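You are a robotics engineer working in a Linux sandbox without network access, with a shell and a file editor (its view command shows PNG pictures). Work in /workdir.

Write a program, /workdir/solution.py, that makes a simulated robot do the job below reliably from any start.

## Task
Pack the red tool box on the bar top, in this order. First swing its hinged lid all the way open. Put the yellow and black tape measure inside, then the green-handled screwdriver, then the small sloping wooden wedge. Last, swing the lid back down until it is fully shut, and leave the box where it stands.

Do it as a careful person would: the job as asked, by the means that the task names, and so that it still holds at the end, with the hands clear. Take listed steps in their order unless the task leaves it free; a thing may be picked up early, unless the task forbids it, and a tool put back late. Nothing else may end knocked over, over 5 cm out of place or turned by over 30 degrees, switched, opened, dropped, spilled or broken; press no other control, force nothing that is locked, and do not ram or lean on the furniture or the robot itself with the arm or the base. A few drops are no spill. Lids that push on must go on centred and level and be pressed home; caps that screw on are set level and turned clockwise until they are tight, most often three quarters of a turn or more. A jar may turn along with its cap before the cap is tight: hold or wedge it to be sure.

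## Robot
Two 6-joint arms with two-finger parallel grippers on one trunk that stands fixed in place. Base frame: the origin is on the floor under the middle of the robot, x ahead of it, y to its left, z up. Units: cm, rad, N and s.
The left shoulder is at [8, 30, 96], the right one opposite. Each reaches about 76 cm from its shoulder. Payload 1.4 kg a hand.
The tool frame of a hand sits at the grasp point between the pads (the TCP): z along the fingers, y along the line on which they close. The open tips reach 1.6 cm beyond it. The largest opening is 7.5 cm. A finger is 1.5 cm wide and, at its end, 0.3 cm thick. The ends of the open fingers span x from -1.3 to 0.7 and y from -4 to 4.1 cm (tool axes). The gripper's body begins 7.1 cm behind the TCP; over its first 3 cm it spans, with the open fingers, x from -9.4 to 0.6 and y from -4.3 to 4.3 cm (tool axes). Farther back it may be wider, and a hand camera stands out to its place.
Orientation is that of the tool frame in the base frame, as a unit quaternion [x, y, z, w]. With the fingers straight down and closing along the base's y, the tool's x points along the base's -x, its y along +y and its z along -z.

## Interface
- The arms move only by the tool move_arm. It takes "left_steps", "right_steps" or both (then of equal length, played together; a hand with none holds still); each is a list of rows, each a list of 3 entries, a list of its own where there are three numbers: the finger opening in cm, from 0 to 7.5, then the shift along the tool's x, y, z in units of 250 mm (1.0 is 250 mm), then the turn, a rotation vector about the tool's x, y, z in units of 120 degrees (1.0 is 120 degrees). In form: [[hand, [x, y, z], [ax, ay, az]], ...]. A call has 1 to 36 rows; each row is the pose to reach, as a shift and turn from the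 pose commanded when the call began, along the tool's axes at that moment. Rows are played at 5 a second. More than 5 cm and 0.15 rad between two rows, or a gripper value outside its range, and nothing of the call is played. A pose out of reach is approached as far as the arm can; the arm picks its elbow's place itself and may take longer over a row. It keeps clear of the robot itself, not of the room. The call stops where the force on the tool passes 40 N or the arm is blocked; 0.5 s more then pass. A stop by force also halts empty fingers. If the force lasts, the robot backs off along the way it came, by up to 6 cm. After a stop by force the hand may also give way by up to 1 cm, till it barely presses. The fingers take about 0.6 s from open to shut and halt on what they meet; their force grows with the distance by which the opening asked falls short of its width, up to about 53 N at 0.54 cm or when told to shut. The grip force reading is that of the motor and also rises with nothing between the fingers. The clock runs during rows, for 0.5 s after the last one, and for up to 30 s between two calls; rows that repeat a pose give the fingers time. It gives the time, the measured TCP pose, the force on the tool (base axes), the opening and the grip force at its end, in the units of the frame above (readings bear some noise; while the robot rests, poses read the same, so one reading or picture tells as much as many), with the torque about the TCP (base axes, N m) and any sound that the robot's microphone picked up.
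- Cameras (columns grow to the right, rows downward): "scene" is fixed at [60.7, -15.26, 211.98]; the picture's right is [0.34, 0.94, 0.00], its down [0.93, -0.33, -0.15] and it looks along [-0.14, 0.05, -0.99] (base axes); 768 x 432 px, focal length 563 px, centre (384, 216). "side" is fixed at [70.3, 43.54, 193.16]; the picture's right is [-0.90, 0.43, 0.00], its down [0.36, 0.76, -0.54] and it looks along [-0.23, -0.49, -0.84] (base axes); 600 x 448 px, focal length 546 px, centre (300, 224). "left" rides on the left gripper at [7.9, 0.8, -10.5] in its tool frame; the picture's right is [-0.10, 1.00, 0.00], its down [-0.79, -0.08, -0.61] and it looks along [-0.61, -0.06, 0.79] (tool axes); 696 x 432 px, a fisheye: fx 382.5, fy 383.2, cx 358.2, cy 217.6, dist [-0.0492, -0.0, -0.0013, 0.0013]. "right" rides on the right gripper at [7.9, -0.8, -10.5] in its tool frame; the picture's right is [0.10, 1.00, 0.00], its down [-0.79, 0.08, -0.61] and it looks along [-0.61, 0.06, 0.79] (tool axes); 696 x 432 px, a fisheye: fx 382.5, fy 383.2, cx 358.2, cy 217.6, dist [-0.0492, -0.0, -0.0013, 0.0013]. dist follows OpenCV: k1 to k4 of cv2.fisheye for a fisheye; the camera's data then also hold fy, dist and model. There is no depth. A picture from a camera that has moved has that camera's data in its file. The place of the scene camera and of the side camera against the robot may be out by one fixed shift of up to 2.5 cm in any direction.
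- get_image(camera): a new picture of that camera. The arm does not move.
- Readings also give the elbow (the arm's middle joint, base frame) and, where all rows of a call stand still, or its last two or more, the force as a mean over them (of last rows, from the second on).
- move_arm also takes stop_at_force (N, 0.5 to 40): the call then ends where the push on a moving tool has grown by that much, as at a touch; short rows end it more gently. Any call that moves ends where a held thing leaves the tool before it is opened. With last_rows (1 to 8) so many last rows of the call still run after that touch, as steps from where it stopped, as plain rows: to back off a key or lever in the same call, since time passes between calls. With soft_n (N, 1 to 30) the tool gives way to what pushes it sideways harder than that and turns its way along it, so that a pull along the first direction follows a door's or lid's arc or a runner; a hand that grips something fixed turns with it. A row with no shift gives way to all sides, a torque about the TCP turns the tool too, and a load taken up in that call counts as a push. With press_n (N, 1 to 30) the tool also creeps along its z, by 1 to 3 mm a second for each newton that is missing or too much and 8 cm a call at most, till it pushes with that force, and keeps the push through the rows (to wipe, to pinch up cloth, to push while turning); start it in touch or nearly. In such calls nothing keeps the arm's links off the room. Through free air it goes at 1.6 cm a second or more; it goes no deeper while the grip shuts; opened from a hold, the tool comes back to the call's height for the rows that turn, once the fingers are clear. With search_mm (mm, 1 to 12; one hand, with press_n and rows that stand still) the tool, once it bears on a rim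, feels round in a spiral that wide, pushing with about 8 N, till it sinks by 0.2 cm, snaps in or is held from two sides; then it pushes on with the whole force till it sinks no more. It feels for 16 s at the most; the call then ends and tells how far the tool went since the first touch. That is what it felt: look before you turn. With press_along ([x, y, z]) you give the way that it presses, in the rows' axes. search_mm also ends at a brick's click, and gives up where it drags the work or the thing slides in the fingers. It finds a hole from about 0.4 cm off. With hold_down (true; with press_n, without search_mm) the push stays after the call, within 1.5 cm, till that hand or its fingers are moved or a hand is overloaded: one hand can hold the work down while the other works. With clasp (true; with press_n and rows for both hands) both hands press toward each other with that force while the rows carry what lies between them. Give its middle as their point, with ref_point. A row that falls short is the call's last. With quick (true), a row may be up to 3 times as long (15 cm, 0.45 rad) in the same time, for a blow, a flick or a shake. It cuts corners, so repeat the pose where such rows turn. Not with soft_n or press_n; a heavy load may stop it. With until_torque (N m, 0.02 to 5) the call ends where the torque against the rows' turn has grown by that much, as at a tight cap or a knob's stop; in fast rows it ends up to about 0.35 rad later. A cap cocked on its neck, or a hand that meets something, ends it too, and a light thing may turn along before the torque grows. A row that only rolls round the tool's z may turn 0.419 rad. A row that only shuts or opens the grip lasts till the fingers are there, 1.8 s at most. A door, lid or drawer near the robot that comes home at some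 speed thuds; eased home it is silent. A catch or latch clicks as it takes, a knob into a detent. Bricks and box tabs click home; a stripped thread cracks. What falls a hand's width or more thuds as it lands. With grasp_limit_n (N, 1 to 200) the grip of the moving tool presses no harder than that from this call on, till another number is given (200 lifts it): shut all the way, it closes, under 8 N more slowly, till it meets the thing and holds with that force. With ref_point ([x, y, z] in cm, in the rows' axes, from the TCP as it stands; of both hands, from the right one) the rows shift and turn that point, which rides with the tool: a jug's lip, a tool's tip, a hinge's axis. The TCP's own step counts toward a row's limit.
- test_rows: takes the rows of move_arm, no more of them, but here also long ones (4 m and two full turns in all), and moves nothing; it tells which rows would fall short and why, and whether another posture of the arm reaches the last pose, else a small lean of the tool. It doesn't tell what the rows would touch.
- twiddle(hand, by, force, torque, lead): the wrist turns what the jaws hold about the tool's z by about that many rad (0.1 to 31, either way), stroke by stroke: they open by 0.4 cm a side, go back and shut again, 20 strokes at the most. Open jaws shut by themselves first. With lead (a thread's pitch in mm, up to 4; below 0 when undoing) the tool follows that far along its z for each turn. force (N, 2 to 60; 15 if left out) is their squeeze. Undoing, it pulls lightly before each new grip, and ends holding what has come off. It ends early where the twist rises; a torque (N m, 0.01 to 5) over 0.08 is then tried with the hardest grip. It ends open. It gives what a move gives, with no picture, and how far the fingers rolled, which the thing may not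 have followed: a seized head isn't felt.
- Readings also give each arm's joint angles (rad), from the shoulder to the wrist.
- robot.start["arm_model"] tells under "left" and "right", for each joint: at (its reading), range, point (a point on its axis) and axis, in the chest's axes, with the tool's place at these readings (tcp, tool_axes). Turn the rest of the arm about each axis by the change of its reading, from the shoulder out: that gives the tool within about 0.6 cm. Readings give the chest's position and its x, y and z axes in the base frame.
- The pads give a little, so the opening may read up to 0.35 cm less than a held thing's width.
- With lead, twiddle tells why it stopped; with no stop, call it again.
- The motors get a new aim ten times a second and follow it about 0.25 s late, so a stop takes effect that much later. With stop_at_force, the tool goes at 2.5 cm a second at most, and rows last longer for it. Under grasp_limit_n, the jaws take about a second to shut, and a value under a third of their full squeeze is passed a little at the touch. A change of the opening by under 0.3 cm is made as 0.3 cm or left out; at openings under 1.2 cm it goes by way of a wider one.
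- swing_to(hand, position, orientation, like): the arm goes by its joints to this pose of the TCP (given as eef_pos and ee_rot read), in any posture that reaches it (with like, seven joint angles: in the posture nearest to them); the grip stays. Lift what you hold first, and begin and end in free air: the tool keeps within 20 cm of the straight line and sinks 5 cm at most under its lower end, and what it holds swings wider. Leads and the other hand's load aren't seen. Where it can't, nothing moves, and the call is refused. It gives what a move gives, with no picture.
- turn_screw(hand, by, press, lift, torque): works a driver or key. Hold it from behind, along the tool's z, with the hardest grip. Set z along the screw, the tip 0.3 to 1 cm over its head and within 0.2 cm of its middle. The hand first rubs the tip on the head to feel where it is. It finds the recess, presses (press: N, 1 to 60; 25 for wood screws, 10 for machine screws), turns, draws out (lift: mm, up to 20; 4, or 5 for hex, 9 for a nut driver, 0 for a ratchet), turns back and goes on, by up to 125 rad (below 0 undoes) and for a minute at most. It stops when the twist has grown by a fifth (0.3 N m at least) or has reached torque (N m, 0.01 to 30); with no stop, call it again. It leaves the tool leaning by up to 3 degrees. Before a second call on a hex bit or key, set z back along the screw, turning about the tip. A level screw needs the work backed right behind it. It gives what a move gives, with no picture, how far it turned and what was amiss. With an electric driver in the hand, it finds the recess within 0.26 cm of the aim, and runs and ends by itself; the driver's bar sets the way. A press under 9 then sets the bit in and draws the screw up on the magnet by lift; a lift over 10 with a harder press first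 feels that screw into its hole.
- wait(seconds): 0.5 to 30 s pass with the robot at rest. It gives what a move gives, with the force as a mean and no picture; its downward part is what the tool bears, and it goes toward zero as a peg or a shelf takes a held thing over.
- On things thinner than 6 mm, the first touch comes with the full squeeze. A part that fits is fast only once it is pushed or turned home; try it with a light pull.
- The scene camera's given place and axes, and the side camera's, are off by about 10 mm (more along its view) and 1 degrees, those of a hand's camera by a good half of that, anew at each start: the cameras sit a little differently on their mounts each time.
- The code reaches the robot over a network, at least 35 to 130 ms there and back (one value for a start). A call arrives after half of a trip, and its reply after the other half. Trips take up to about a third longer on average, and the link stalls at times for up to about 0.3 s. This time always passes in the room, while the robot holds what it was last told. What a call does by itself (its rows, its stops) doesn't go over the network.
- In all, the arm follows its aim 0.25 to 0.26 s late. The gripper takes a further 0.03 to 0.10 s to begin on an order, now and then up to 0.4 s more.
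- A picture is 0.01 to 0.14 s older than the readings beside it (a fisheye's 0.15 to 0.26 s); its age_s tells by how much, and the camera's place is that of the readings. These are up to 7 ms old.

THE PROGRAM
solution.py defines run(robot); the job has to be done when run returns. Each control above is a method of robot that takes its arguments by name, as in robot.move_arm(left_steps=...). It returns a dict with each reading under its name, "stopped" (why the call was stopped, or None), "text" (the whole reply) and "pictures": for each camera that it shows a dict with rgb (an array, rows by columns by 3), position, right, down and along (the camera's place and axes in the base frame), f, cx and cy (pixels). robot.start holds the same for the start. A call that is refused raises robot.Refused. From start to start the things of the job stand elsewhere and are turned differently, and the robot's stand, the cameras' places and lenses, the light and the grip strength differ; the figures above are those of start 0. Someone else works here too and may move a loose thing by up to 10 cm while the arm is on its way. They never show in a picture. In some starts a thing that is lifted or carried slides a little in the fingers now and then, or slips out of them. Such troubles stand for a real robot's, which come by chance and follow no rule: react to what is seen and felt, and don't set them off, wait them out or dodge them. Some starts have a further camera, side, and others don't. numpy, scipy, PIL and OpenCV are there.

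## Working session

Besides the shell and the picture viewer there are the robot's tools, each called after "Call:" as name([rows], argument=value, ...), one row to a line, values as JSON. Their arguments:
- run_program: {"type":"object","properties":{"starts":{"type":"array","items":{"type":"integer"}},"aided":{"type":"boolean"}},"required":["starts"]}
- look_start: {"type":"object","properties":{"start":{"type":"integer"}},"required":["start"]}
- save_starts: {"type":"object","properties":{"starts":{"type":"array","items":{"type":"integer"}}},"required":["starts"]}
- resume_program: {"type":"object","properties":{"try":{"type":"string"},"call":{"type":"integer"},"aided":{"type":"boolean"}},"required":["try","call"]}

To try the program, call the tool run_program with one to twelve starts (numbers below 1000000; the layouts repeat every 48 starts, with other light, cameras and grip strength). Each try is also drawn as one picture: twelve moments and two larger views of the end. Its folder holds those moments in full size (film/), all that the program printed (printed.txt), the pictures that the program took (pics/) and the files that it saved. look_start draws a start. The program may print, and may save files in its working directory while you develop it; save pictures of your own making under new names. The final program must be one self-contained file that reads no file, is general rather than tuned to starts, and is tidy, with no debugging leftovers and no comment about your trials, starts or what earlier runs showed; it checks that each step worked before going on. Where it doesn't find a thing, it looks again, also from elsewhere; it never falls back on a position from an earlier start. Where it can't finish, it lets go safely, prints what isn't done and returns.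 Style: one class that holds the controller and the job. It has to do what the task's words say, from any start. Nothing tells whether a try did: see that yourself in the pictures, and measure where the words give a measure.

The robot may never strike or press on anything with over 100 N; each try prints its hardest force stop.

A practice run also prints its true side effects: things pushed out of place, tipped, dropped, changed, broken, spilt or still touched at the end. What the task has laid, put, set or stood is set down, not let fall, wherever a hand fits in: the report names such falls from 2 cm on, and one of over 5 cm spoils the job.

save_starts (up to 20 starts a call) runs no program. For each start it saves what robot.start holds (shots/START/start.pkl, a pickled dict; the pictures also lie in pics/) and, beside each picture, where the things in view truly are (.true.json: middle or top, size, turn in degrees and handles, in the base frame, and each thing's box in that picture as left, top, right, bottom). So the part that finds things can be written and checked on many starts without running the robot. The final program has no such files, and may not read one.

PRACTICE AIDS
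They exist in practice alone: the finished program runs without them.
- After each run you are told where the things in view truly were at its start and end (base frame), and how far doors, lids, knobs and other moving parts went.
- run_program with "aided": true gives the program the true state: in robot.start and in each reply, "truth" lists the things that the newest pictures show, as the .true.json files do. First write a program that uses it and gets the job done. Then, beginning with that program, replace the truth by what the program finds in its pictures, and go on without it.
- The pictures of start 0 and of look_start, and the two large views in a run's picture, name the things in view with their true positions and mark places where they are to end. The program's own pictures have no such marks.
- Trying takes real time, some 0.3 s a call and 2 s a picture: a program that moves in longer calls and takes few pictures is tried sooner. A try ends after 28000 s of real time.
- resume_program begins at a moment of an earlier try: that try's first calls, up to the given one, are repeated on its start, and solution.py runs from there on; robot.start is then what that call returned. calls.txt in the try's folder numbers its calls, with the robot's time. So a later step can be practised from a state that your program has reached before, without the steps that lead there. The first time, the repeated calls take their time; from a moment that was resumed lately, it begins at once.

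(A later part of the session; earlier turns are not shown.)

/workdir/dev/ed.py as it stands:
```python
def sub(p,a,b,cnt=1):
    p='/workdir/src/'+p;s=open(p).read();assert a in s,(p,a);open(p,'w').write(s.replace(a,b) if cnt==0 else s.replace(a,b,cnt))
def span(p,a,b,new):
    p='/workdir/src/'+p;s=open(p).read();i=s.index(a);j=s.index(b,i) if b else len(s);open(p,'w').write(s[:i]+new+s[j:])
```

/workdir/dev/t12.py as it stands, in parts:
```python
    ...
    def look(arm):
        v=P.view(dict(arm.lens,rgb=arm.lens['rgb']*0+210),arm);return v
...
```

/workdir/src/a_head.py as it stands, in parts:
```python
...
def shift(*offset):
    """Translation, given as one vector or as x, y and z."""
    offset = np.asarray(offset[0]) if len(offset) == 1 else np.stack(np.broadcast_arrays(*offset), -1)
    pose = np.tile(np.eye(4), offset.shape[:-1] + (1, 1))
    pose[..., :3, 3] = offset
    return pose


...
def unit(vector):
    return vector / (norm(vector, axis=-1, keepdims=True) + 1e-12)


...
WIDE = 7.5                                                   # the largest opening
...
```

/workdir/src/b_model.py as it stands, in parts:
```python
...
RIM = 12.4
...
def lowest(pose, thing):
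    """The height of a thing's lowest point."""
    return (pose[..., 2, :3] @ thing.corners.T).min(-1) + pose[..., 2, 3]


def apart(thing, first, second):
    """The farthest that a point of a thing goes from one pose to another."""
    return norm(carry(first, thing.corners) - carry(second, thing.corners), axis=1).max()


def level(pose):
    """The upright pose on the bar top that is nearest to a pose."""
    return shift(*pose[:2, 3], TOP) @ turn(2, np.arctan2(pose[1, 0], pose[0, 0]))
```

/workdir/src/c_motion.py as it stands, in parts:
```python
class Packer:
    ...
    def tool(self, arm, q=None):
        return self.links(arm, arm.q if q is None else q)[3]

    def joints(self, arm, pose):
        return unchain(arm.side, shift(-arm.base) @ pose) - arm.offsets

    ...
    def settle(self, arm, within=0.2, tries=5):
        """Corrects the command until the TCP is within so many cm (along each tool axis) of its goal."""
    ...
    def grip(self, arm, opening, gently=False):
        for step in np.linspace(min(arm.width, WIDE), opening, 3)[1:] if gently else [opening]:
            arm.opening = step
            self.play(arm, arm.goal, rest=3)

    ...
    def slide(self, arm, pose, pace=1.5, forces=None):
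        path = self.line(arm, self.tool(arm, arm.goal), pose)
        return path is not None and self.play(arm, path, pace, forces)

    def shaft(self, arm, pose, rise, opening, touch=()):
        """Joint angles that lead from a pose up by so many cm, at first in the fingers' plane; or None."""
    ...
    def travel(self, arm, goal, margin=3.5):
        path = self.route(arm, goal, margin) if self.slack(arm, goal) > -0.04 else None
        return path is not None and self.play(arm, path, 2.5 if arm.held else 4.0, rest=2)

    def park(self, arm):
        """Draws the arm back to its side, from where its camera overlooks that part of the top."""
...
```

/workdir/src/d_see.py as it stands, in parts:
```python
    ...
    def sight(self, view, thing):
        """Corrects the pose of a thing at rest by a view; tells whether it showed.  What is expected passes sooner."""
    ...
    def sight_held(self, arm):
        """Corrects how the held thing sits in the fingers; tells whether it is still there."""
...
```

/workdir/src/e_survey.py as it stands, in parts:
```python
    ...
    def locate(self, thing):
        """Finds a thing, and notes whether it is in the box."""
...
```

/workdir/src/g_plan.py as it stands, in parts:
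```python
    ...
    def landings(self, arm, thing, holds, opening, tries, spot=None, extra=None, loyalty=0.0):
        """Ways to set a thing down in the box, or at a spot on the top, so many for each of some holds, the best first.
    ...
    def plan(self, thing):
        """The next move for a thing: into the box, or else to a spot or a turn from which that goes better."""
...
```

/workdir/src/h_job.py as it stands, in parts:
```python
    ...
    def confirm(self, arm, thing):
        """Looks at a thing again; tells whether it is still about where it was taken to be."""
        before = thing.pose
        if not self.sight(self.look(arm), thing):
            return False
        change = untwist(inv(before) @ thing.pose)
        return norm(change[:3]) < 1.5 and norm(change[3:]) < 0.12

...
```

```bash
cd /workdir && cat src/e_survey.py src/f_lid.py src/g_plan.py
```

```text
    # ------------------------------------------------------------ getting to know the place

    def survey(self):
        """Finds the box and the things, and learns how the arms and cameras truly stand."""
        for arm in self.arms:
            self.restart(arm)
            self.slide(arm, shift(0, 0, max(0, TOP + 10 - self.tool(arm)[2, 3])) @ self.tool(arm), 3)
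        for heading, tilt in ((35, 42), (15, 42), (35, 54)):
            for arm in self.arms:
                self.travel(arm, self.joints(arm, shift(28, -31 * arm.side, 111) @ aim(heading * arm.side, tilt)))
                arm.views.append(self.look(arm))
            fixed = list(self.fixed_views())
            if self.find_box(self.left.views + self.right.views + fixed):
                break
        else:
            raise RuntimeError("the box wasn't found")
        self.calibrate()
        for arm in self.arms:
            self.park(arm)
            arm.views.append(self.look(arm))
            for thing in self.things:
                self.sight(arm.views[-1], thing)
        for count in (2, 3, 2, 2):
            for arm in self.arms:
                self.circle_box(arm, count)
            if min(self.calibrate()) > 5:
                break
        if min(self.calibrate()) < 4:
            raise RuntimeError("the box wasn't seen clearly")
        for name, view in zip(self.fixed, fixed):
            match = self.match_box(view, self.box, 0, 2.5, 0.02)
            self.fixed[name] = self.box @ inv(match.box) @ view.camera if match.score > 0.6 else None

    def circle_box(self, arm, count):
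        """Takes pictures of the box from postures that differ from the earlier ones."""
        points = carry(self.box, grid((-20, -7, 7, 20), (-10, 10), (0, 17)))
        q, _, seen = self.viewpoints(arm, points, 45, 5.5, 15)
        tried = [view.q for view in arm.views]
        for _ in range(count if len(q) else 0):
            novelty = norm((q[:, None] - tried) * [2, 1, 1, 1, 1, 0.6], axis=-1).min(1)
            tried.append(q[(seen.mean(1) + 0.35 * np.minimum(novelty, 1.5)).argmax()])
            if self.travel(arm, tried[-1], 5):
                arm.views.append(self.look(arm))
        self.park(arm)

    def inspect(self, arm, points, reach, steep):
        """A view of points from about that far, if it can be with no part of the box in between; or None."""
        q, cameras, seen = self.viewpoints(arm, points, reach, 4, steep)
        if not len(q):
            return None
        sightlines = np.linspace(cameras[:, :3, 3], points[-1], 20)[:-2]
        gaps = np.min([distance(sightlines, pose, half) for name, pose, half in self.blocks(arm) if name in ("box", "lid")], (0, 1))
        merit = seen.mean(1) - 0.05 * norm(q - arm.goal, axis=1) - (gaps < 1)
        return self.look(arm) if self.travel(arm, q[merit.argmax()]) else None

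    def check_box(self):
        """Measures the box's pose and the lid's angle afresh."""
        points = carry(self.box, np.vstack([grid((-20, 0, 20), (-10, 10), (0, RIM)),
                                            carry(swung(self.lid), grid((-20, 20, 0), (-10, 12), (15,)))]))
        for arm in self.arms * 2:
            view = self.inspect(arm, points, self.random.uniform(42, 55), 10)
            lids = [1, 35, 70, FULLY_OPEN]
            found = view and (self.follow_box(view, lids) or self.follow_box(view, lids, 5) and self.follow_box(view))
            self.park(arm)
            if found:
                return
        raise RuntimeError("the box wasn't seen")

    def search(self, thing):
        """Views in which to look for a thing, from the nearest at hand to a sweep over the top."""
        known = self.box[:3, 3] if thing.pose is None else thing.pose[:3, 3]
        arms = sorted(self.arms, key=lambda arm: arm.side * known[1])
        yield self.look(arms[0])
        for arm in arms:
            self.park(arm)
            yield self.look(arm)
        yield from self.fixed_views()
        spots = [known, *carry(self.box, [(-10, 0, 0), (10, 0, 0)]),
                 *grid((self.edge() + 10, self.edge() + 28), known[1] + np.array([-15, 15, -40, 40]), (TOP,))]
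        for spot in spots:
            for arm in sorted(self.arms, key=lambda arm: arm.side * spot[1]):
                view = self.inspect(arm, [*spot[:2], TOP + 2] + grid((-7, 7, 0), (-7, 7, 0), (0,)), 30, 30)
                if view:
                    yield view
                    self.park(arm)
        yield from self.fixed_views()

    def locate(self, thing):
        """Finds a thing, and notes whether it is in the box."""
        for view in self.search(thing):
            if self.sight(view, thing):
                thing.packed = self.inside(thing.pose)
                return
            if self.lid > 90 and self.shows_inside(view, thing):
                thing.packed = True
                return
        raise RuntimeError(f"the {thing.name} wasn't found")

    # ------------------------------------------------------------ the lid
    # The left hand lifts it ajar by its lip; from there on the right hand has its end between the fingers.

    def hook(self, facing, angle, out, below=0.0):
        """The left tool's pose when its lower fingertip is so far out from the box's front, under the lip."""
        lip = (swung(angle) @ [0, 10.45, 12.6, 1])[..., :3]
        tip = shift(0.2, -np.sign(facing[2, 1]) * WIDE / 2, TIP)
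        return self.box @ shift(lip) @ shift(0, out, -below) @ facing @ inv(tip)

    def cage(self, seat, angle, depth):
        """The right tool's pose when the lid's near end lies so deep between its fingers."""
        return self.box @ swung(angle) @ seat @ shift(0, 0, depth)

    def choose(self, arm, options, poses, checked):
        """The option whose poses the arm reaches with most to spare; the first few must be clear of things."""
        def merit(option):
            q = self.joints(arm, poses(option[0]))
            slack = self.slack(arm, q).min()
            clear = self.room(arm, q[:checked], touch=("lid", "box"))[0].min() if slack > -0.04 else 0
            return min(slack, 0.2) + 0.1 * min(clear, 2.5) - option[1] if clear > 0.5 else -np.inf

        best = max(options, key=merit)
        if merit(best) == -np.inf:
            raise RuntimeError("the lid is out of reach")
        return best[0]

    def choose_facing(self):
        options = [(aim(slant - 90, tilt, roll), 0.003 * abs(slant) + 0.004 * (88 - tilt))
                   for slant, tilt, roll in grid(range(-40, 41, 5), (88, 80), (90, -90))]
        return self.choose(self.left, options, lambda facing: np.array(
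            [self.hook(facing, angle, out, 1) for angle, out in ((0, 5), (0, 0), (AJAR, 5), (AJAR + 4, -1))]), 3)

    def choose_seat(self):
        options = [(shift(-20.3, HINGE[1] + radius, 15.35) @ aim(slant, 90, -90), 0.002 * abs(slant) + 0.01 * abs(radius - 16))
                   for radius, slant in grid((13, 14.5, 16, 17.5), range(-45, 46, 5))]
        steps = [(AJAR, -5), (AJAR, 2), (FULLY_OPEN, -5)] + [(angle, 2) for angle in range(AJAR - 4, FULLY_OPEN + 9, 8)]
        return self.choose(self.right, options, lambda seat: np.array([self.cage(seat, *step) for step in steps]), 1)

    def swing(self, arm, poses, angles, radius, pace):
        """Moves through poses while bearing the lid at these angles, so far from its hinge."""
        q = self.joints(arm, poses)
        lifts = LID_MOMENT * np.sin(radians(LID_BALANCE - angles)) / radius
        forces = lifts[:, None] * (self.box @ swung(angles))[:, :3, 2]
        self.lid = angles[-1]
        return self.slack(arm, q).min() > -0.05 and self.play(arm, q, pace, forces, rest=2)

    def swing_hook(self, facing, first, last):
        angles = np.linspace(first, last, 12)
        return self.swing(self.left, self.hook(facing, angles, np.interp(angles, (4, 10), (0.05, -1))), angles, 21.5, 1.0)

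    def swing_cage(self, seat, first, last):
        angles = np.linspace(first, last, 2 + int(abs(last - first) / 3))
        return self.swing(self.right, self.cage(seat, angles, 2), angles, seat[1, 3] - HINGE[1], 1.4)

    def lift_lip(self, facing, angle, deeper=0.0):
        """Puts the left fingertip under the lip and raises the lid to an angle."""
        arm = self.left
        if not self.travel(arm, self.joints(arm, self.hook(facing, self.lid, 5, 1.2))):
            return False
        self.follow_box(self.look(arm))
        start, out = max(self.lid, 0), 0.05 - deeper if self.lid < 5 else -1
        for gap in (1.8, 0.6, 0):
            if not self.slide(arm, self.hook(facing, start, out + gap, 1.2), 1.0):
                return False
            self.settle(arm, 0.15 if gap and start < 5 else 0.5)
        return self.swing_hook(facing, start, angle)

    def leave_lip(self, facing, lower):
        """Takes the left hand away from the lip, after letting the lid down if it bears it."""
        if lower:
            self.swing_hook(facing, max(self.lid, 1), 0)
        for out in (0, 5):
            self.slide(self.left, self.hook(facing, self.lid, out, 1.5), 1.2, np.zeros(3))
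        self.park(self.left)

    def enter_cage(self, seat):
        """Slides the right fingers round the lid's end, where the hand's camera shows it."""
        arm = self.right
        for _ in range(2):
            if not (self.follow_box(self.look(arm), [self.lid, 1]) and self.lid > 9
                    and self.slide(arm, self.cage(seat, self.lid, -4))):
                return False
            self.settle(arm, 0.25)
        if not self.slide(arm, self.cage(seat, self.lid, 2), 1.2):
            return False
        self.grip(arm, 6.5, gently=True)
        return True

    def leave_cage(self, seat):
        arm = self.right
        arm.force = np.zeros(3)
        self.grip(arm, WIDE, gently=True)
        self.follow_box(self.look(arm))
        for depth in (2, -5):
            self.slide(arm, self.cage(seat, self.lid, depth), 1.2)
        self.park(arm)

    def open_lid(self):
        for attempt in range(5):
            shut, seat = self.lid < 9, self.choose_seat()
            ready = self.travel(self.right, self.joints(self.right, self.cage(seat, max(self.lid, AJAR), -5)))
            facing = self.choose_facing() if shut else None
            if ready and shut:
                ready = self.lift_lip(facing, AJAR, 0.15 * attempt)
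            caged = ready and self.enter_cage(seat) and self.swing_cage(seat, self.lid, min(self.lid + 5, FULLY_OPEN))
            if shut:
                self.leave_lip(facing, lower=not caged)
            if caged:
                self.swing_cage(seat, self.lid, FULLY_OPEN + 1)
                self.lid = FULLY_OPEN
                self.leave_cage(seat)
            self.park(self.right)
            self.check_box()
            if self.lid > FULLY_OPEN - 3:
                return
        raise RuntimeError("the lid didn't open")

    def shut_lid(self):
        for _ in range(4):
            self.check_box()
            if self.lid < 2:
                return
            seat = self.choose_seat()
            if (self.travel(self.right, self.joints(self.right, self.cage(seat, self.lid, -5))) and self.enter_cage(seat)
                    and self.swing_cage(seat, self.lid, AJAR)):
                facing = self.choose_facing()
                hooked = self.lift_lip(facing, AJAR + 3)
                if not hooked:
                    self.leave_lip(facing, lower=False)
                    self.swing_cage(seat, self.lid, 3)
                self.leave_cage(seat)
                if hooked:
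                    self.leave_lip(facing, lower=True)
            self.park(self.right)
        raise RuntimeError("the lid didn't shut")

    # ------------------------------------------------------------ planning the way of a thing
    # A grasp is a row of pitch (degrees), flip (0 or 1), place along the thing and two skews (each -1 to 1).

    def some_grasps(self, count):
        grasps = self.random.uniform([-55, 0, -1, -1, -1], [55, 2, 1, 1, 1], (count, 5))
        grasps[:, 1] //= 1
        return grasps

    @staticmethod
    def grasping(thing, grasps):
        """For grasps of a thing as it lies: the tool's poses, how far it backs off to be over the thing, how awkward
        they are, and the thing's pose in the hand once the fingers have set it straight."""
        point, leeway, axis, width, play = min(thing.grips, key=lambda grip: grip[3] + 20 * abs(thing.pose[2, :3] @ grip[2]))
        across, opening = thing.pose[:3, :3] @ axis, min(width + 2.3, WIDE)
        pitch, flip, along, yaw, roll = np.clip(grasps, [-55, 0, -1, -1, -1], [55, 1, 1, 1, 1]).T
        points = point + np.outer(leeway * along, [1, 0, 0])
        straight = shift(carry(thing.pose, points)) @ turn(2, np.arctan2(-across[0], across[1]))
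        facing = aim(0, pitch, 180 * flip)
        tools = straight @ turn(2, radians(play * yaw)) @ turn(0, radians(play * roll / 2)) @ facing
        ends = carry(tools, grid((-0.4, 0.7), (-opening / 2, opening / 2), (TIP,)))[..., 2].min(1)
        lifts = short(ends, lowest(thing.pose, thing) + 0.25)
        raised = shift(0, 0, lifts / tools[:, 2, 2])
        return Record(tools=tools @ raised, holds=inv(straight @ facing @ raised) @ thing.pose, width=width, opening=opening,
                      parting=min(width + 1.3, WIDE),
                      over=(carry(thing.pose, thing.corners)[:, 2].max() + 0.6 - ends - lifts) / -tools[:, 2, 2],
                      costs=(pitch / 70) ** 2 + play * (0.05 * abs(yaw) + 0.06 * abs(roll)) + 0.3 * along ** 2)

    def strain(self, arm, tools, approaches, load=None, **conditions):
        """How tight it is for an arm at tool poses and on the approach to them."""
        q = np.array([self.joints(arm, poses) for poses in (tools, approaches)])
        slack = self.slack(arm, q).min(0)
        clear, heights, able = np.zeros(len(tools)), np.zeros(len(tools)), slack > -0.15
        if able.any():
            rooms = [self.room(arm, angles[able], load=load and (load[0], load[1][able]), **conditions) for angles in q]
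            clear[able], heights[able] = np.min(rooms, 0)
        return self.tightness(slack, np.maximum(clear, -3), heights) + 40 * ~able

    def taking(self, arm, thing, grasps, moves=None):
        """The costs of grasps where a thing lies, or after moves of it over the top."""
        hold = self.grasping(thing, grasps)
        tools = hold.tools if moves is None else moves @ hold.tools
        ignore = ("arm",) if moves is None else ("arm", thing.name, "part of " + thing.name)
        return hold.costs + self.strain(arm, tools, tools @ shift(0, 0, -hold.over - 2), opening=hold.opening,
                                        touch=(thing.name,), ignore=ignore)

    def landings(self, arm, thing, holds, opening, tries, spot=None, extra=None, loyalty=0.0):
        """Ways to set a thing down in the box, or at a spot on the top, so many for each of some holds, the best first.

        extra gives further costs for the thing's poses; loyalty keeps the ways apart, each near where it began."""
        frame, floor = (level(self.box), self.box[2, 3] + FLOOR) if spot is None else (spot, TOP)
        lying = inv(level(thing.pose)) @ thing.pose
        ends = grid((-0.4, 0.7), (-opening / 2, opening / 2), (TIP,))

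        def place(values):
            x, y, yaw, tilt_x, tilt_y, lift, number = values.T[:7]
            poses = frame @ shift(x, y, 0) @ turn(2, yaw) @ turn(0, tilt_x) @ turn(1, tilt_y) @ lying
            tools = poses @ inv(holds)[number.astype(int)]
            raised = shift(0, 0, floor + short(-lift, 0) - np.minimum(lowest(poses, thing), carry(tools, ends)[..., 2].min(1)))
            return raised @ poses, raised @ tools

        def rate(values):
            poses, tools = place(values)
            drops = short(lying[2, 3] - lowest(lying, thing) + floor, poses[:, 2, 3])
            costs = (drops + 2 * short(1.2, drops) + 10 * short(3, drops) + norm(values[:, 3:5] * thing.tippy, axis=1)
                     + 8 * (opening == WIDE) * abs(tools[:, 2, 1]))
            if spot is None:
                costs += 10 * short([18, 8.4], abs(carry(inv(self.box) @ poses, thing.balls[:, :3])[..., :2]).max(1)).sum(1)
            else:
                costs += norm(values[:, :3] * [1, 1, 10], axis=1)
            return costs + self.strain(arm, tools, shift(0, 0, 3) @ tools, (thing, holds[values[:, 6].astype(int)]),
                                       opening=opening, ignore=("arm", thing.name, "part of " + thing.name))

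        def full_rate(values):
            return (rate(values) + loyalty * norm(values[:, :2] - values[:, 7:], axis=1)
                    + (extra(place(values)[0]) if extra else 0))

        span = np.array([16, 7, np.pi, 0.4, 0.4, 1, 0]) if spot is None else np.array([1, 1, 0.1, 0.3, 0.3, 0.5, 0])
        samples = self.random.uniform(-span, span, (len(holds), 250 * tries, 7))
        samples[..., 6] = np.arange(len(holds))[:, None]
        best = np.argsort(rate(samples.reshape(-1, 7)).reshape(len(holds), -1))[:, :tries, None]
        samples = np.take_along_axis(samples, best, 1).reshape(-1, 7)
        values = climb(self.random, full_rate, np.c_[samples, samples[:, :2]],
                       np.r_[np.minimum(span, [2, 1.5, 0.3, 0.15, 0.15, 0.6, 0]), 0, 0], 20, brood=10)[0]
        poses, tools = place(values)
        return Record(poses=poses, tools=tools, numbers=values[:, 6].astype(int), costs=rate(values))

    def stowing(self, arm, thing):
        """A function that gives, for grasps, the cost of setting a thing down in the box with them."""
        hold, table = self.grasping(thing, PLAIN_GRASPS), np.full(len(PLAIN_GRASPS), 99.0)
        landings = self.landings(arm, thing, hold.holds, hold.parting, 5)
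        np.minimum.at(table, landings.numbers, landings.costs)
        return lambda grasps: np.where(grasps[:, 1], *[np.interp(grasps[:, 0], PLAIN_GRASPS[::2, 0], table[flip::2]) for flip in (1, 0)])

    def foresight(self, thing):
        """A function that gives, for poses of a thing in the box, what it then costs to set down the later things."""
        pools = []
        for later in self.things[[other.name for other in self.things].index(thing.name) + 1:]:
            later, balls, costs = Record(**{**vars(later), "pose": shift(0, 0, TOP)}), [], []
            hold = self.grasping(later, PLAIN_GRASPS[abs(PLAIN_GRASPS[:, 0]) > 10])
            hand = np.vstack([part for _, part in arm_balls(hold.parting)[4:]])
            for arm in self.arms:
                found = self.landings(arm, later, hold.holds, hold.parting, 6, loyalty=0.5)
                balls.append(np.concatenate([carry(found.tools, hand[:, :3]), carry(found.poses, later.balls[:, :3])], 1))
                costs.append(found.costs)
            best = np.argsort(np.concatenate(costs))[:50]
            pools.append((np.concatenate(balls)[best], np.r_[hand[:, 3], later.balls[:, 3]], np.concatenate(costs)[best]))

        def rate(poses):
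            total = 0
            for points, radii, costs in pools:
                gaps = np.min([distance(points.reshape(-1, 3), poses @ shift(middle), half) for middle, half in thing.blocks], 0)
                costs = costs + 3 * short((gaps.reshape(len(poses), len(costs), -1) - radii).min(2), 0.6)
                total -= np.log(np.exp(-1.5 * costs).sum(1) + 1e-30) / 1.5
            return total

        return rate

    def vacancy(self, thing):
        """A function that gives, for moves of a thing over the top, how far it ends from all that isn't bare top."""
        corner = np.array([self.edge() - 5, self.box[1, 3] - 55, TOP])
        cells = corner + grid(range(45), range(125), (0,))
        bare = distance(cells, *bound(thing.pose, thing.balls + [0, 0, 0, 3])) < 0
        for arm in self.arms:
            self.park(arm)
            view = self.look(arm)
            own = swell(paint(view.picture, solid(thing.corners), inv(view.camera) @ thing.pose), 12)
            taken = opened(np.any(list(vars(view.masks).values()), 0), 5) & ~own | view.hidden
            bare |= ~sample(taken, project(view.picture, carry(inv(view.camera), cells)))
        for name, pose, half in self.blocks(self.left):
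            if name != "arm" and thing.name not in name:
                bare &= distance(cells, pose, half) > 0.5
        bare = (bare & (distance(cells, self.box, (20, 10, 9)) > 0)).reshape(45, 125)
        bare[:4], bare[-1], bare[:, [0, -1]] = False, False, False
        gaps = cv2.distanceTransform(bare.astype("u1"), cv2.DIST_L2, 5) - cv2.distanceTransform((~bare).astype("u1"), cv2.DIST_L2, 5)
        return lambda moves: (sample(gaps, (carry(moves @ thing.pose, thing.balls[:, :3]) - corner)[..., 1::-1])
                              - thing.balls[:, 3]).min(1)

    def pushing(self, arm, thing, pushes):
        """For pushes with the shut fingers: the tool's first and last poses, the costs, and the thing's moves if the
        fingertip sticks to it.  A push is a row of place round the thing, slant, stroke, heading, tilt and roll."""
        place, slant, stroke, heading, tilt, roll = np.clip(pushes, [-9, -0.4, 1.5, -90, 0, -180], [9, 0.4, 8, 90, 55, 180]).T
        middle, flat = thing.pose[:2, 3] @ [1, 1j], carry(thing.pose, thing.corners)[:, :2] - thing.pose[:2, 3]
        sides = ConvexHull(flat).equations
        normals = sides[:, :2] @ [1, 1j]
        nears = (np.exp(1j * place)[:, None] * normals.conj()).real / -sides[:, 2]
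        first, way = np.exp(1j * place) / nears.max(1), -normals[nears.argmax(1)] * np.exp(1j * slant)
        spin = 0 * stroke
        for _ in range(5):
            spin += ((first * np.exp(1j * spin)).conj() * way).imag * stroke / 5 / (np.var(flat, 0).sum() / 2 + abs(first) ** 2)
        contact, centre = middle + first, middle + first + way * stroke - first * np.exp(1j * spin)
        facing = aim(np.degrees(np.angle(middle - 6 + 30j * arm.side)) + heading, tilt, roll) @ shift(-0.2, 0, -TIP)
        start, touch, end = [shift((contact + way * far).real, (contact + way * far).imag, lowest(thing.pose, thing) + 0.9) @ facing
                             for far in (-2.5, -0.5, stroke - 0.5)]
        costs = (self.strain(arm, start, shift(0, 0, 5) @ start, opening=0, ignore=("arm",))
                 + self.strain(arm, touch, touch, opening=0, touch=(thing.name,), ignore=("arm",))
                 + self.strain(arm, end, shift(0, 0, 5) @ end, opening=0, ignore=("arm", thing.name, "part of " + thing.name)))
        return Record(start=start, end=end, costs=0.4 * costs + 0.1 * stroke + abs(slant),
                      moves=shift(centre.real, centre.imag, 0) @ turn(2, spin) @ shift(-middle.real, -middle.imag, 0))

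    def plan(self, thing):
        """The next move for a thing: into the box, or else to a spot or a turn from which that goes better."""
        stowing = {arm.name: self.stowing(arm, thing) for arm in self.arms}
        sway, here = np.array([10, 0, 0.4, 0.4, 0.4]), inv(level(thing.pose))

        def finish(arm, grasps, moves=None):
            return self.taking(arm, thing, grasps, moves) + stowing[arm.name](grasps)

        def best(rate, samples, spread, rounds):
            values, costs = climb(self.random, rate, samples, spread, rounds, 16, 10)
            return values[:1], costs[0]

        def direct(arm):
            grasp, cost = best(lambda grasps: finish(arm, grasps), self.some_grasps(500), sway, 10)
            return Record(cost=cost, arm=arm, hold=self.grasping(thing, grasp), spot=None)

        def relay(arm, second, takes):
            def spots(values):
                return shift(values[:, 0], values[:, 1], TOP) @ turn(2, values[:, 2])

            def rate(values):
                moves = spots(values) @ here
                return (0.5 * self.taking(arm, thing, values[:, 3:8]) + 0.5 * self.taking(arm, thing, values[:, 3:8] * [1, 1, 1, 0, 0], moves)
                        + finish(second, values[:, 8:], moves) + crowding(moves))

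            places = self.random.uniform([self.edge() + 3, self.box[1, 3] - 45, 0], [self.edge() + 25, self.box[1, 3] + 50, 7], (30000, 3))
            places = places[vacancy(spots(places) @ here) > 1][:6000]
            values, cost = best(rate, np.c_[places, self.random.choice(takes, len(places)), self.some_grasps(len(places))],
                                np.r_[2, 2, 0.2, sway, sway], 20)
            return Record(cost=cost + 2, arm=arm, hold=self.grasping(thing, values[:, 3:8]), spot=spots(values)[0])

        def push(arm):
            def rate(values):
                pushes = self.pushing(arm, thing, values[:, :6])
                later = self.taking(arm, thing, values[:, 6:], pushes.moves) + np.min([stow(values[:, 6:]) for stow in stowing.values()], 0)
                return pushes.costs + 4 * np.log1p(later / 3) + crowding(pushes.moves)

            samples = self.random.uniform([0, -0.4, 2, -50, 5, -90], [7, 0.4, 8, 50, 55, 90], (4000, 6))
            values, cost = best(rate, np.c_[samples, self.some_grasps(4000)], np.r_[0.2, 0.15, 1.5, 12, 8, 20, sway], 20)
            pushes = self.pushing(arm, thing, values[:, :6])
            return Record(cost=cost + 6 + 99 * (pushes.costs[0] > 8), arm=arm, hold=None, start=pushes.start[0], end=pushes.end[0], move=pushes.moves[0])

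        def crowding(moves):
            return 0.3 * short(vacancy(moves), 4.5) ** 2 + 5 * short(vacancy(moves), 2)

        options = [direct(arm) for arm in self.arms]
        if min(option.cost for option in options) > 4.5:
            vacancy = self.vacancy(thing)
            for arm in self.arms:
                takes, costs = climb(self.random, lambda grasps: self.taking(arm, thing, grasps), self.some_grasps(600), sway / 2, 4, 100, 4)
                if costs[0] < 10:
                    options += [relay(arm, second, takes[costs < costs[0] + 3]) for second in self.arms
                                if stowing[second.name](self.some_grasps(200)).min() < 10]
        if min(option.cost for option in options) > 11:
            options += [push(arm) for arm in self.arms]
        move = min(options, key=lambda option: option.cost)
        if move.cost > 45:
            raise RuntimeError(f"the {thing.name} is out of reach")
        return move
```

```bash
cd /workdir && cat src/h_job.py src/z_debug.py; cat tr.sh build.sh; cat dev/t12.py dev/off.py dev/rl.py dev/env.py dev/ed.py
```

```text
    # ------------------------------------------------------------ handling the things

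    def confirm(self, arm, thing):
        """Looks at a thing again; tells whether it is still about where it was taken to be."""
        before = thing.pose
        if not self.sight(self.look(arm), thing):
            return False
        change = untwist(inv(before) @ thing.pose)
        return norm(change[:3]) < 1.5 and norm(change[3:]) < 0.12

    def push(self, arm, thing, start, end):
        """Shifts and turns a thing on the top with the shut fingers."""
        start, end = inv(thing.pose) @ start, inv(thing.pose) @ end
        self.grip(arm, 0)
        if self.travel(arm, self.joints(arm, shift(0, 0, 5) @ thing.pose @ start)) and self.confirm(arm, thing):
            start, end = thing.pose @ start, thing.pose @ end
            self.slide(arm, shift(0, 0, 5) @ start)
            self.settle(arm, 0.3)
            if self.slide(arm, start) and self.slide(arm, end, 0.7):
                self.slide(arm, shift(1.5 * unit((start - end)[:3, 3])) @ end)
            self.slide(arm, shift(0, 0, 6) @ self.tool(arm, arm.goal))
        self.grip(arm, WIDE)

    def pick(self, arm, thing, grasps, index):
        """Takes a thing off the top, aiming by the hand's camera; tells whether the hand has it."""
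        grasp, over = inv(thing.pose) @ grasps.tools[index], grasps.over[index]
        play = min((grasps.opening - grasps.width) / 6, 0.3)
        self.grip(arm, grasps.opening)
        if not (self.travel(arm, self.joints(arm, thing.pose @ grasp @ shift(0, 0, -over - 2))) and self.confirm(arm, thing)):
            return False
        for _ in range(4):
            self.slide(arm, thing.pose @ grasp @ shift(0, 0, -over))
            self.settle(arm, [0.25, play, 0.25], 8)
            if not self.confirm(arm, thing):
                return False
            if abs((inv(self.tool(arm)) @ thing.pose @ grasp @ shift(0, 0, -over))[1, 3]) < 1.2 * play:
                break
        target = thing.pose @ grasp
        if self.slide(arm, target, 0.9) and norm((self.tool(arm) - target)[:3, 3]) < 1.0:
            self.settle(arm, [0.4, 1, 0.2], 2)
            self.grip(arm, 0)
            if abs(arm.width - grasps.width) < 0.9:
                arm.held, thing.in_hand = thing, grasps.holds[grasps.kind[index]]
                path = self.shaft(arm, target, 5, grasps.width)
                if path is not None and self.play(arm, path, 1.2, [0, 0, thing.weight], rest=2) and self.sight_held(arm):
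                    return True
        self.release(arm, grasps.opening)
        self.slide(arm, target @ shift(0, 0, -over - 2))
        return False

    def release(self, arm, opening):
        arm.force = np.zeros(3)
        if arm.held:
            arm.held.pose, arm.held = self.tool(arm) @ arm.held.in_hand, None
        self.grip(arm, opening, gently=True)

    def put(self, arm, opening, spot):
        """Sets what the hand holds down in the box, or at a spot on the top; tells whether it has left the hand."""
        thing = arm.held
        for _ in range(5):
            in_hand = thing.in_hand
            tools = self.landings(arm, thing, in_hand[None], opening, spot).tools
            shafts = (self.shaft(arm, tool, 5 if spot is not None else RIM + 2.5, opening) for tool in tools[:24:3])
            path = next((shaft for shaft in shafts if shaft is not None and self.travel(arm, shaft[-1], 3) or arm.width < 1), None)
            if not self.sight_held(arm):
                self.release(arm, WIDE)
                return True
            if path is not None and self.lower(arm, path, in_hand):
                self.release(arm, opening)
                self.play(arm, path, 1.3, rest=2)
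                return True
        return False

    def lower(self, arm, path, in_hand):
        """Goes down a shaft until what the hand holds rests; comes back up if that has slid in the fingers."""
        def slid():
            return norm(carry(arm.held.in_hand, arm.held.corners) - carry(in_hand, arm.held.corners), axis=1).max() > 1.2

        if slid():
            return False
        self.settle(arm, 0.4, 2)
        if self.play(arm, path[:1:-1], 1.3, rest=2) and self.sight_held(arm) and not slid():
            self.settle(arm, 0.3, 3)
            sink = lowest(self.tool(arm, path[0]) @ arm.held.in_hand, arm.held) - lowest(self.tool(arm, path[0]) @ in_hand, arm.held)
            self.slide(arm, shift(0, 0, -sink - 0.2) @ self.tool(arm, path[0]), 0.7, np.zeros(3))
            return True
        self.play(arm, path[np.argmin(norm(path - arm.q, axis=1)):], 1.3, rest=2)
        return False

    def pack(self, thing):
        for _ in range(14):
            self.locate(thing)
            if thing.packed:
                return
            move = self.plan(thing)
            self.park(self.left if move.arm is self.right else self.right)
            if move.grasps is None:
                self.push(move.arm, thing, move.start, move.end)
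            elif self.pick(move.arm, thing, move.grasps, move.grasp):
                opening, origin = move.grasps.opening, level(thing.pose)
                if not (self.put(move.arm, opening, move.spot) or self.put(move.arm, opening, origin)):
                    raise RuntimeError(f"no place was found for the {thing.name}")
        raise RuntimeError(f"the {thing.name} couldn't be brought into the box")

    # ------------------------------------------------------------ the job

    def clear(self):
        """Opens both hands, low over the top if they hold something, and draws them back."""
        for arm in self.arms:
            if arm.held:
                while lowest(self.tool(arm) @ arm.held.in_hand, arm.held) > TOP + 1 and self.room(arm, arm.q[None])[0] > 1:
                    if not self.slide(arm, shift(0, 0, -1) @ self.tool(arm, arm.goal)):
                        break
                self.release(arm, WIDE)
                self.slide(arm, shift(0, 0, 6) @ self.tool(arm, arm.goal))
            self.park(arm)

    def run(self):
        steps = [("open the lid", lambda: (self.survey(), self.open_lid()))]
        steps += [(f"put in the {thing.name}", lambda thing=thing: self.pack(thing)) for thing in self.things]
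        steps.append(("shut the lid", self.shut_lid))
        try:
            while steps:
                steps[0][1]()
                self.clear()
                steps.pop(0)
            print("Done: the box is packed and shut.")
        except (RuntimeError, self.robot.Refused) as trouble:
            self.clear()
            print(f"Not done, as {trouble}:", ", ".join(name for name, _ in steps))


def run(robot):
    Packer(robot).run()


# ======================= development only =======================
import pickle as _pickle, time as _time, traceback as _tb, os as _os
np.set_printoptions(precision=2, suppress=True, linewidth=200)
_NAMES = {'tape measure': ('tape measure', (0, 0, 0)), 'screwdriver': ('cross head screwdriver', (-3.4, 0, 0)), 'wedge': ('pine wedge', (1.83, 0, -.83))}


class _Proxy:
    def __init__(s, robot):
        s.r, s.start, s.Refused = robot, robot.start, robot.Refused
        s.calls, s.clock, s.truth, s.f, s.depth, s.log, s.P = 0, 0, {}, open('trace.txt', 'w'), 0, [], None
        s.note(robot.start)

    def say(s, *a):
        print('[%3d %6.1f]' % (s.calls, s.clock), '  ' * s.depth + ' '.join(str(x) for x in a), file=s.f, flush=True)

    def note(s, r):
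        s.clock = r.get('clock', s.clock)
        t = r.get('truth')
        if t:
            for x in (t['things'] if isinstance(t, dict) else t):
                s.truth[x['name']] = dict(x, at=s.calls)

    def __getattr__(s, name):
        def call(**k):
            s.calls += 1
            try:
                r = getattr(s.r, name)(**k)
            except s.Refused as e:
                s.say('REFUSED', name, e)
                raise
            s.note(r)
            if name == 'get_image':
                P = s.P
                s.log.append(dict(call=s.calls, cam=k['camera'], p=r['pictures'][k['camera']], truth=dict(s.truth), state=_state(P)))
                s.say('picture', len(s.log) - 1, k['camera'])
            else:
                s.last = r
                extra = [l for l in r['text'].splitlines() if any(w in l.lower() for w in ('sound', 'reach', 'stop', 'heard', 'thud', 'click', 'left the', 'slip'))]
                if r['stopped'] or extra:
                    s.say('!!', name, r['stopped'], extra)
                for h in ('left', 'right'):
                    if h + '_steps' in k and s.verbose:
                        s.say('.', h, len(k[h + '_steps']), 'w %.2f' % r[h + '_gripper_width'], 'F', np.array(r[h + '_wrist_force']), 'pos', np.array(r[h + '_eef_pos']))
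            return r
        return call
    verbose = True


def _state(P):
    keys = ('offsets', 'base', 'opening', 'force', 'q', 'width', 'mount', 'sent', 'goal', 'command', 'bias', 'way')
    return dict(box=P.box, lid=P.lid, fixed=dict(P.fixed),
                arms={a.name: dict({k: getattr(a, k, None) for k in keys}, held=a.held.name if a.held else None) for a in P.arms},
                things={t.name: dict(pose=t.pose, packed=t.packed, in_hand=getattr(t, 'in_hand', None)) for t in P.things})


def _short(x):
    if isinstance(x, Record):
        if hasattr(x, 'name'): return x.name
        if hasattr(x, 'picture'): return 'view'
        if hasattr(x, 'cost') and hasattr(x, 'arm'):
            return 'move(%s %s cost %.1f)' % (x.arm.name, 'push' if x.grasps is None else 'direct' if x.spot is None else 'stage' + _short(x.spot), x.cost)
        if hasattr(x, 'costs'): return 'n=%d %s' % (len(x.costs), x.costs[:3])
        return 'rec'
    if isinstance(x, np.ndarray):
        if x.shape == (4, 4): return '<%s z%s>' % (x[:3, 3], x[:3, 2])
        return str(x) if x.size < 8 else 'arr%s' % (x.shape,)
    if isinstance(x, float): return '%.2f' % x
    if isinstance(x, list) and len(x) and isinstance(x[0], Record): return 'list'
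    return str(x)


def _versus(P, name, args):
    T = P.robot.truth
    if P.box is None: return ''
    if name in ('follow_box', 'check_box', 'calibrate', 'swing_cage', 'swing_hook'):
        s = 'box %s %.1f lid %.1f' % (P.box[:3, 3], np.degrees(np.arctan2(P.box[1, 0], P.box[0, 0])), P.lid)
        if 'tool box' in T: s += ' | true %s %s lid %s' % (T['tool box']['centre'], T['tool box'].get('yaw'), T.get('tool box lid', {}).get('now'))
        return s
    if name in ('sight', 'locate'):
        th = args[-1]
        if th.pose is None: return ''
        s = _short(th.pose) + ' yaw %.0f' % np.degrees(np.arctan2(th.pose[1, 0], th.pose[0, 0]))
        k, o = _NAMES[th.name]
        if k in T:
            O = shift(T[k]['centre']) @ turn(2, radians(T[k]['yaw'])) @ shift(o)
            s += ' s%.2f' % getattr(P, 'score', 0) + ' | err %s %.0f deg' % (th.pose[:3, 3] - O[:3, 3], np.degrees(norm(untwist(inv(O) @ th.pose)[3:])))
        return s
    if name == 'sight_held':
        return 'w %.2f s%.2f in_hand %s' % (args[0].width, getattr(P, 'score', 0), untwist(args[0].held.in_hand))
    if name in ('settle', 'slide', 'travel', 'grip'):
        a = args[0]
        return 'miss %s w %.2f' % (untwist(inv(P.tool(a)) @ P.tool(a, a.goal)), a.width)
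    return ''


def _wrap(name, enter):
    f = getattr(Packer, name)

    def g(self, *a, **k):
        R = self.robot
        head = '%s(%s)' % (name, ', '.join(_short(x) for x in a))
        if enter: R.say('>', head)
        R.depth += 1; t = _time.process_time()
        try:
            r = f(self, *a, **k)
        finally:
            R.depth -= 1
        t = _time.process_time() - t
        R.say('<' if enter else '=', name if enter else head, '->', _short(r), _versus(self, name, a), '(%.0fs cpu)' % t if t > 2 else '')
        return r
    setattr(Packer, name, g)


for _n in ('survey open_lid shut_lid pack check_box locate plan push pick put lower lift_lip leave_lip enter_cage leave_cage release clear inspect').split():
    if hasattr(Packer, _n): _wrap(_n, True)
for _n in ('find_box follow_box calibrate sight sight_held shows_inside confirm settle slide travel grip swing_cage swing_hook choose_seat choose_facing landings restart').split():
    if hasattr(Packer, _n): _wrap(_n, False)


def run(robot):
    R = _Proxy(robot)
    P = R.P = Packer(R)
    try:
        P.run()
    except Exception:
        R.say(_tb.format_exc()); print(_tb.format_exc()[-600:])
    finally:
        for e in R.log:
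            e['p'] = dict(e['p'], rgb=cv2.imencode('.png', e['p']['rgb'])[1])
        _pickle.dump(dict(log=R.log, start={k: v for k, v in robot.start.items()}), open('log.pkl', 'wb'))
        print('calls', R.calls, 'clock %.0f' % R.clock, 'cpu %.0f' % _time.process_time())
#!/bin/bash
# tr.sh run_start [from-pattern] [lines]
f=$(ls -d /workdir/runs/$1*/trace.txt | tail -1)
grep -v '^\[[ 0-9.]*\] *\. ' $f | sed -n "/${2:-survey}/,\$p" | sed -E 's/ +/ /g; s/np.float64//g; s/\[ /[/g; s/ \]/]/g; s/(travel\([a-z]+), \[[^]]*\]/\1/' | cut -c1-${W:-190} | head -${3:-150}
#!/bin/bash
cd /workdir/src; cat a_head.py a2_fit.py a3_colour.py b_model.py c_motion.py d_see.py e_survey.py f_lid.py g_plan.py h_job.py $@ > ../solution.py
from rl import *
from common import load,truth
def setup(n):
    P=Packer(Rob(load(n)));T=truth(n);tb=T['tool box']
    P.box=shift(*tb['centre'][:2],TOP)@turn(2,radians(tb['yaw']+180))
    for t in P.things: t.pose=truepose(T,t) if NAMES[t.name][0] in T else None
    for a in P.arms: a.q=a.goal=P.joints(a, shift(29, -35 * a.side, 111) @ aim(0, 27))
    def look(arm):
        v=P.view(dict(arm.lens,rgb=arm.lens['rgb']*0+210),arm);return v
    P.look=look
    return P
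if __name__=='__main__':
  for n in eval(sys.argv[1]):
    P=setup(n);s='%2d %s'%(n,P.box[:2,3])
    P.lid=105
    for th in P.things:
        if th.pose is None: s+=' ?';continue
        s+=' |';t0=time.time()
        for k in range(4):
            try: m=P.plan(th)
            except RuntimeError as e: s+=' FAIL';break
            s+=' %s%s%.1f'%(m.arm.name[0],'P' if m.hold is None else 'D' if m.spot is None else 'S',m.cost)
            if m.hold is None: th.pose=m.move@th.pose
            elif m.spot is None:
                h=m.hold.holds[0];th.in_hand=h;m.arm.held=th;z0=th.pose[2,3]
                L=P.landings(m.arm,th,h[None],m.hold.parting,24,extra=P.foresight(th));path=None
                for j,tool in enumerate(L.tools[:6]):
                    path=P.shaft(m.arm,tool,RIM+2.5,m.hold.parting)
                    if path is not None: break
                if path is None: s+='(noshaft)'
                else:
                    up=P.shaft(m.arm,m.hold.tools[0],5,m.hold.width)
                    th.pose=L.tools[j]@h;th.packed=True;s+='(%d c%.1f d%.1f @%.0f,%.0f)'%(j,L.costs[j],th.pose[2,3]-z0-FLOOR,*(inv(P.box)@th.pose)[:2,3])
                    if up is None: s+='(noup)'
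                    else:
                        g=m.arm.goal;m.arm.goal=up[-1];r=P.route(m.arm,path[-1],3);m.arm.goal=g
                        if r is None: s+='(noroute)'
                m.arm.held=None
                break
            else: th.pose=m.spot@inv(level(th.pose))@th.pose
        s+=' %.0fs'%(time.time()-t0)
    print(s,flush=True)
from env import *
exec(''.join(open('/workdir/src/%s.py'%f).read() for f in 'a2_fit a3_colour b_model c_motion d_see e_survey f_lid g_plan h_job'.split()))
class Fake:
    def __init__(s,log):
        s.start={'pictures':{}}
        for e in log[:2]:
            h=e['cam'];s.start['pictures'][h]=e['p'];s.start[h+'_joint angles']=np.insert(e['q'][h],2,0);s.start[h+'_gripper_width']=7.5
def getview(P,e):
    for a in P.arms: a.q=e['q'][a.name];a.width=e['width'][a.name]
    return P.view(e['p'],{'left':P.left,'right':P.right}.get(e['cam']))
def draw(im,p,body,pose,col):
    k=im.shape[1]/p['rgb'].shape[1]
    for a,b in carry(pose,rim(body,pose)):
        cv2.polylines(im,[(((project(p,np.linspace(a,b,12))+.5)*k-.5)*16).astype('i4')],False,col,1,cv2.LINE_AA,4)
def packer(n,log):
    P=Packer(Fake(log));c=pickle.load(open('/workdir/dev/cal.pkl','rb'))[n];P.box=c['box']
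    for a in P.arms: a.offsets,a.base,a.mount=c['arms'][a.name]
    return P
def tint(v):
    im=v.picture['rgb'].copy();m=v.masks
    for k,c in (('lid',(255,0,0)),('dark',(0,0,120)),('green',(0,255,0)),('wood',(255,0,255)),('yellow',(255,255,0))): im[getattr(m,k)]=c
    im[v.hidden]//=2
    return im
NAMES={'tape measure':('tape measure',(0,0,0)),'screwdriver':('cross head screwdriver',(-3.4,0,0)),'wedge':('pine wedge',(1.83,0,-.83))}
def truepose(T,thing):
    k,o=NAMES[thing.name];t=T[k];return shift(t['centre'])@turn(2,radians(t['yaw']))@shift(o)
"""replay helpers for logs written by z_debug"""
from off import *
class Rob:
    Refused=type('Refused',(Exception,),{})
    def __init__(s,start): s.start=start
def runlog(tag):
    f=sorted(glob.glob('/workdir/runs/%s*/log.pkl'%tag))[-1];d=pickle.load(open(f,'rb'))
    for e in d['log']: e['p']['rgb']=cv2.imdecode(e['p']['rgb'],1)
    return d
def restore(d,i):
    P=Packer(Rob(d['start']));s=d['log'][i]['state'];P.box,P.lid,P.fixed=s['box'],s['lid'],dict(s['fixed'])
    for t in P.things: vars(t).update(s['things'][t.name])
    for a in P.arms:
        vars(a).update(s['arms'][a.name]);a.held=next((t for t in P.things if t.name==a.held),None)
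    return P
def viewof(d,i,P=None):
    P=P or restore(d,i);e=d['log'][i];arm={'left':P.left,'right':P.right}.get(e['cam'])
    return P,P.view(e['p'],arm,camera=None if arm else P.fixed.get(e['cam']))
import pickle,glob,sys,time,os
from PIL import Image
for f in ('a_head','b_model'): exec(open('/workdir/src/%s.py'%f).read())
np.set_printoptions(precision=2,suppress=True,linewidth=190)
def logs(pat='01[45]_*'):
    return {int(f.split('start')[1].split('/')[0]):pickle.load(open(f,'rb')) for f in sorted(glob.glob('/workdir/runs/%s/log.pkl'%pat))}
def mosaic(ims,cols,W=464,H=None,name='c.jpg'):
    H=H or int(W*432/696);ims=[cv2.resize(np.ascontiguousarray(i),(W,H),interpolation=cv2.INTER_AREA if i.shape[1]>W else cv2.INTER_CUBIC) for i in ims]
    while len(ims)%cols: ims.append(ims[0]*0)
    Image.fromarray(np.vstack([np.hstack(ims[i:i+cols]) for i in range(0,len(ims),cols)])).save('/workdir/dev/'+name,quality=88)
def label(im,t):
    im=np.ascontiguousarray(im).copy();cv2.putText(im,str(t),(5,24),0,.8,(255,0,255),2);return im
def sub(p,a,b,cnt=1):
    p='/workdir/src/'+p;s=open(p).read();assert a in s,(p,a);open(p,'w').write(s.replace(a,b) if cnt==0 else s.replace(a,b,cnt))
def span(p,a,b,new):
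    p='/workdir/src/'+p;s=open(p).read();i=s.index(a);j=s.index(b,i) if b else len(s);open(p,'w').write(s[:i]+new+s[j:])
```

```bash
cd /workdir && cat > dev/p1.py <<'EOF'
from ed import *
span('h_job.py','    def confirm(','    # ------------------------------------------------------------ the job','''    def confirm(self, arm, thing):
        """Looks at a thing again; tells whether it is still about where it was taken to be."""
        before = thing.pose
        return self.sight(self.look(arm), thing) and apart(thing, before, thing.pose) < 3

    def push(self, arm, thing, start, end):
        """Shifts and turns a thing on the top with the shut fingers."""
        start, end = inv(thing.pose) @ start, inv(thing.pose) @ end
        self.grip(arm, 0)
        if self.travel(arm, self.joints(arm, shift(0, 0, 5) @ thing.pose @ start)) and self.confirm(arm, thing):
            start, end = thing.pose @ start, thing.pose @ end
            self.slide(arm, shift(0, 0, 5) @ start)
            self.settle(arm, 0.3)
            if self.slide(arm, start) and self.slide(arm, end, 0.7):
                self.slide(arm, shift(1.5 * unit((start - end)[:3, 3])) @ end)
            self.slide(arm, shift(0, 0, 6) @ self.tool(arm, arm.goal))
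        self.grip(arm, WIDE)

    def pick(self, arm, thing, hold):
        """Takes a thing off the top, aiming by the hand's camera; tells whether the hand has it."""
        grasp, over = inv(thing.pose) @ hold.tools[0], hold.over[0]
        play = min((hold.opening - hold.width) / 5, 0.3)
        self.grip(arm, hold.opening)
        if not (self.travel(arm, self.joints(arm, thing.pose @ grasp @ shift(0, 0, -over - 2))) and self.confirm(arm, thing)):
            return False
        for _ in range(4):
            self.slide(arm, thing.pose @ grasp @ shift(0, 0, -over))
            self.settle(arm, [0.25, play, 0.25], 8)
            if not self.confirm(arm, thing):
                return False
            if abs((inv(self.tool(arm)) @ thing.pose @ grasp)[1, 3]) < 1.2 * play:
                break
        target = thing.pose @ grasp
        if self.slide(arm, target, 0.9) and norm((self.tool(arm) - target)[:3, 3]) < 1.0:
            self.settle(arm, [0.4, 1, 0.2], 2)
            self.grip(arm, 0)
            if abs(arm.width - hold.width) < 0.9:
                arm.held, thing.in_hand = thing, hold.holds[0]
                path = self.shaft(arm, target, 5, hold.width)
                if path is not None and self.play(arm, path, 1.2, [0, 0, thing.weight], rest=2) and self.sight_held(arm):
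                    return True
        self.release(arm, hold.opening)
        self.slide(arm, target @ shift(0, 0, -over - 2))
        return False

    def release(self, arm, opening):
        arm.force = np.zeros(3)
        if arm.held:
            arm.held.pose, arm.held = self.tool(arm) @ arm.held.in_hand, None
        self.grip(arm, opening, gently=True)

    def put(self, arm, opening, spot, extra=None):
        """Sets what the hand holds down in the box, or at a spot on the top; tells whether it has left the hand."""
        thing = arm.held
        for _ in range(5):
            in_hand = thing.in_hand
            tools = self.landings(arm, thing, in_hand[None], opening, 24, spot, extra).tools
            shafts = (self.shaft(arm, tool, 5 if spot is not None else RIM + 2.5, opening) for tool in tools[:6])
            path = next((shaft for shaft in shafts if shaft is not None and self.travel(arm, shaft[-1], 3) or arm.width < 1), None)
            if not self.sight_held(arm):
                self.release(arm, WIDE)
                return True
            if path is not None and self.lower(arm, path, in_hand):
                self.release(arm, opening)
                self.play(arm, path, 1.3, rest=2)
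                return True
        return False

    def lower(self, arm, path, in_hand):
        """Goes down a shaft until what the hand holds rests; comes back up if that has slid in the fingers."""
        thing = arm.held
        if apart(thing, thing.in_hand, in_hand) > 1.2:
            return False
        self.settle(arm, 0.4, 2)
        if self.play(arm, path[:1:-1], 1.3, rest=2) and self.sight_held(arm) and apart(thing, thing.in_hand, in_hand) < 1.2:
            self.settle(arm, 0.3, 3)
            sink = lowest(self.tool(arm, path[0]) @ thing.in_hand, thing) - lowest(self.tool(arm, path[0]) @ in_hand, thing)
            self.slide(arm, shift(0, 0, -sink - 0.2) @ self.tool(arm, path[0]), 0.7, np.zeros(3))
            return True
        self.play(arm, path[np.argmin(norm(path - arm.q, axis=1)):], 1.3, rest=2)
        return False

    def pack(self, thing):
        for _ in range(14):
            self.locate(thing)
            if thing.packed:
                return
            move = self.plan(thing)
            self.park(self.left if move.arm is self.right else self.right)
            if move.hold is None:
                self.push(move.arm, thing, move.start, move.end)
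                continue
            origin, foresight = level(thing.pose), self.foresight(thing) if move.spot is None else None
            if self.pick(move.arm, thing, move.hold) and not (self.put(move.arm, move.hold.parting, move.spot, foresight)
                                                              or self.put(move.arm, move.hold.parting, origin)):
                raise RuntimeError(f"no place was found for the {thing.name}")
        raise RuntimeError(f"the {thing.name} couldn't be brought into the box")

''')
sub('z_debug.py',"x.grasps is None","x.hold is None")
EOF
cd dev && python p1.py && cd .. && ./build.sh z_debug.py && python -c "import solution"
```

```text
(no output)
```

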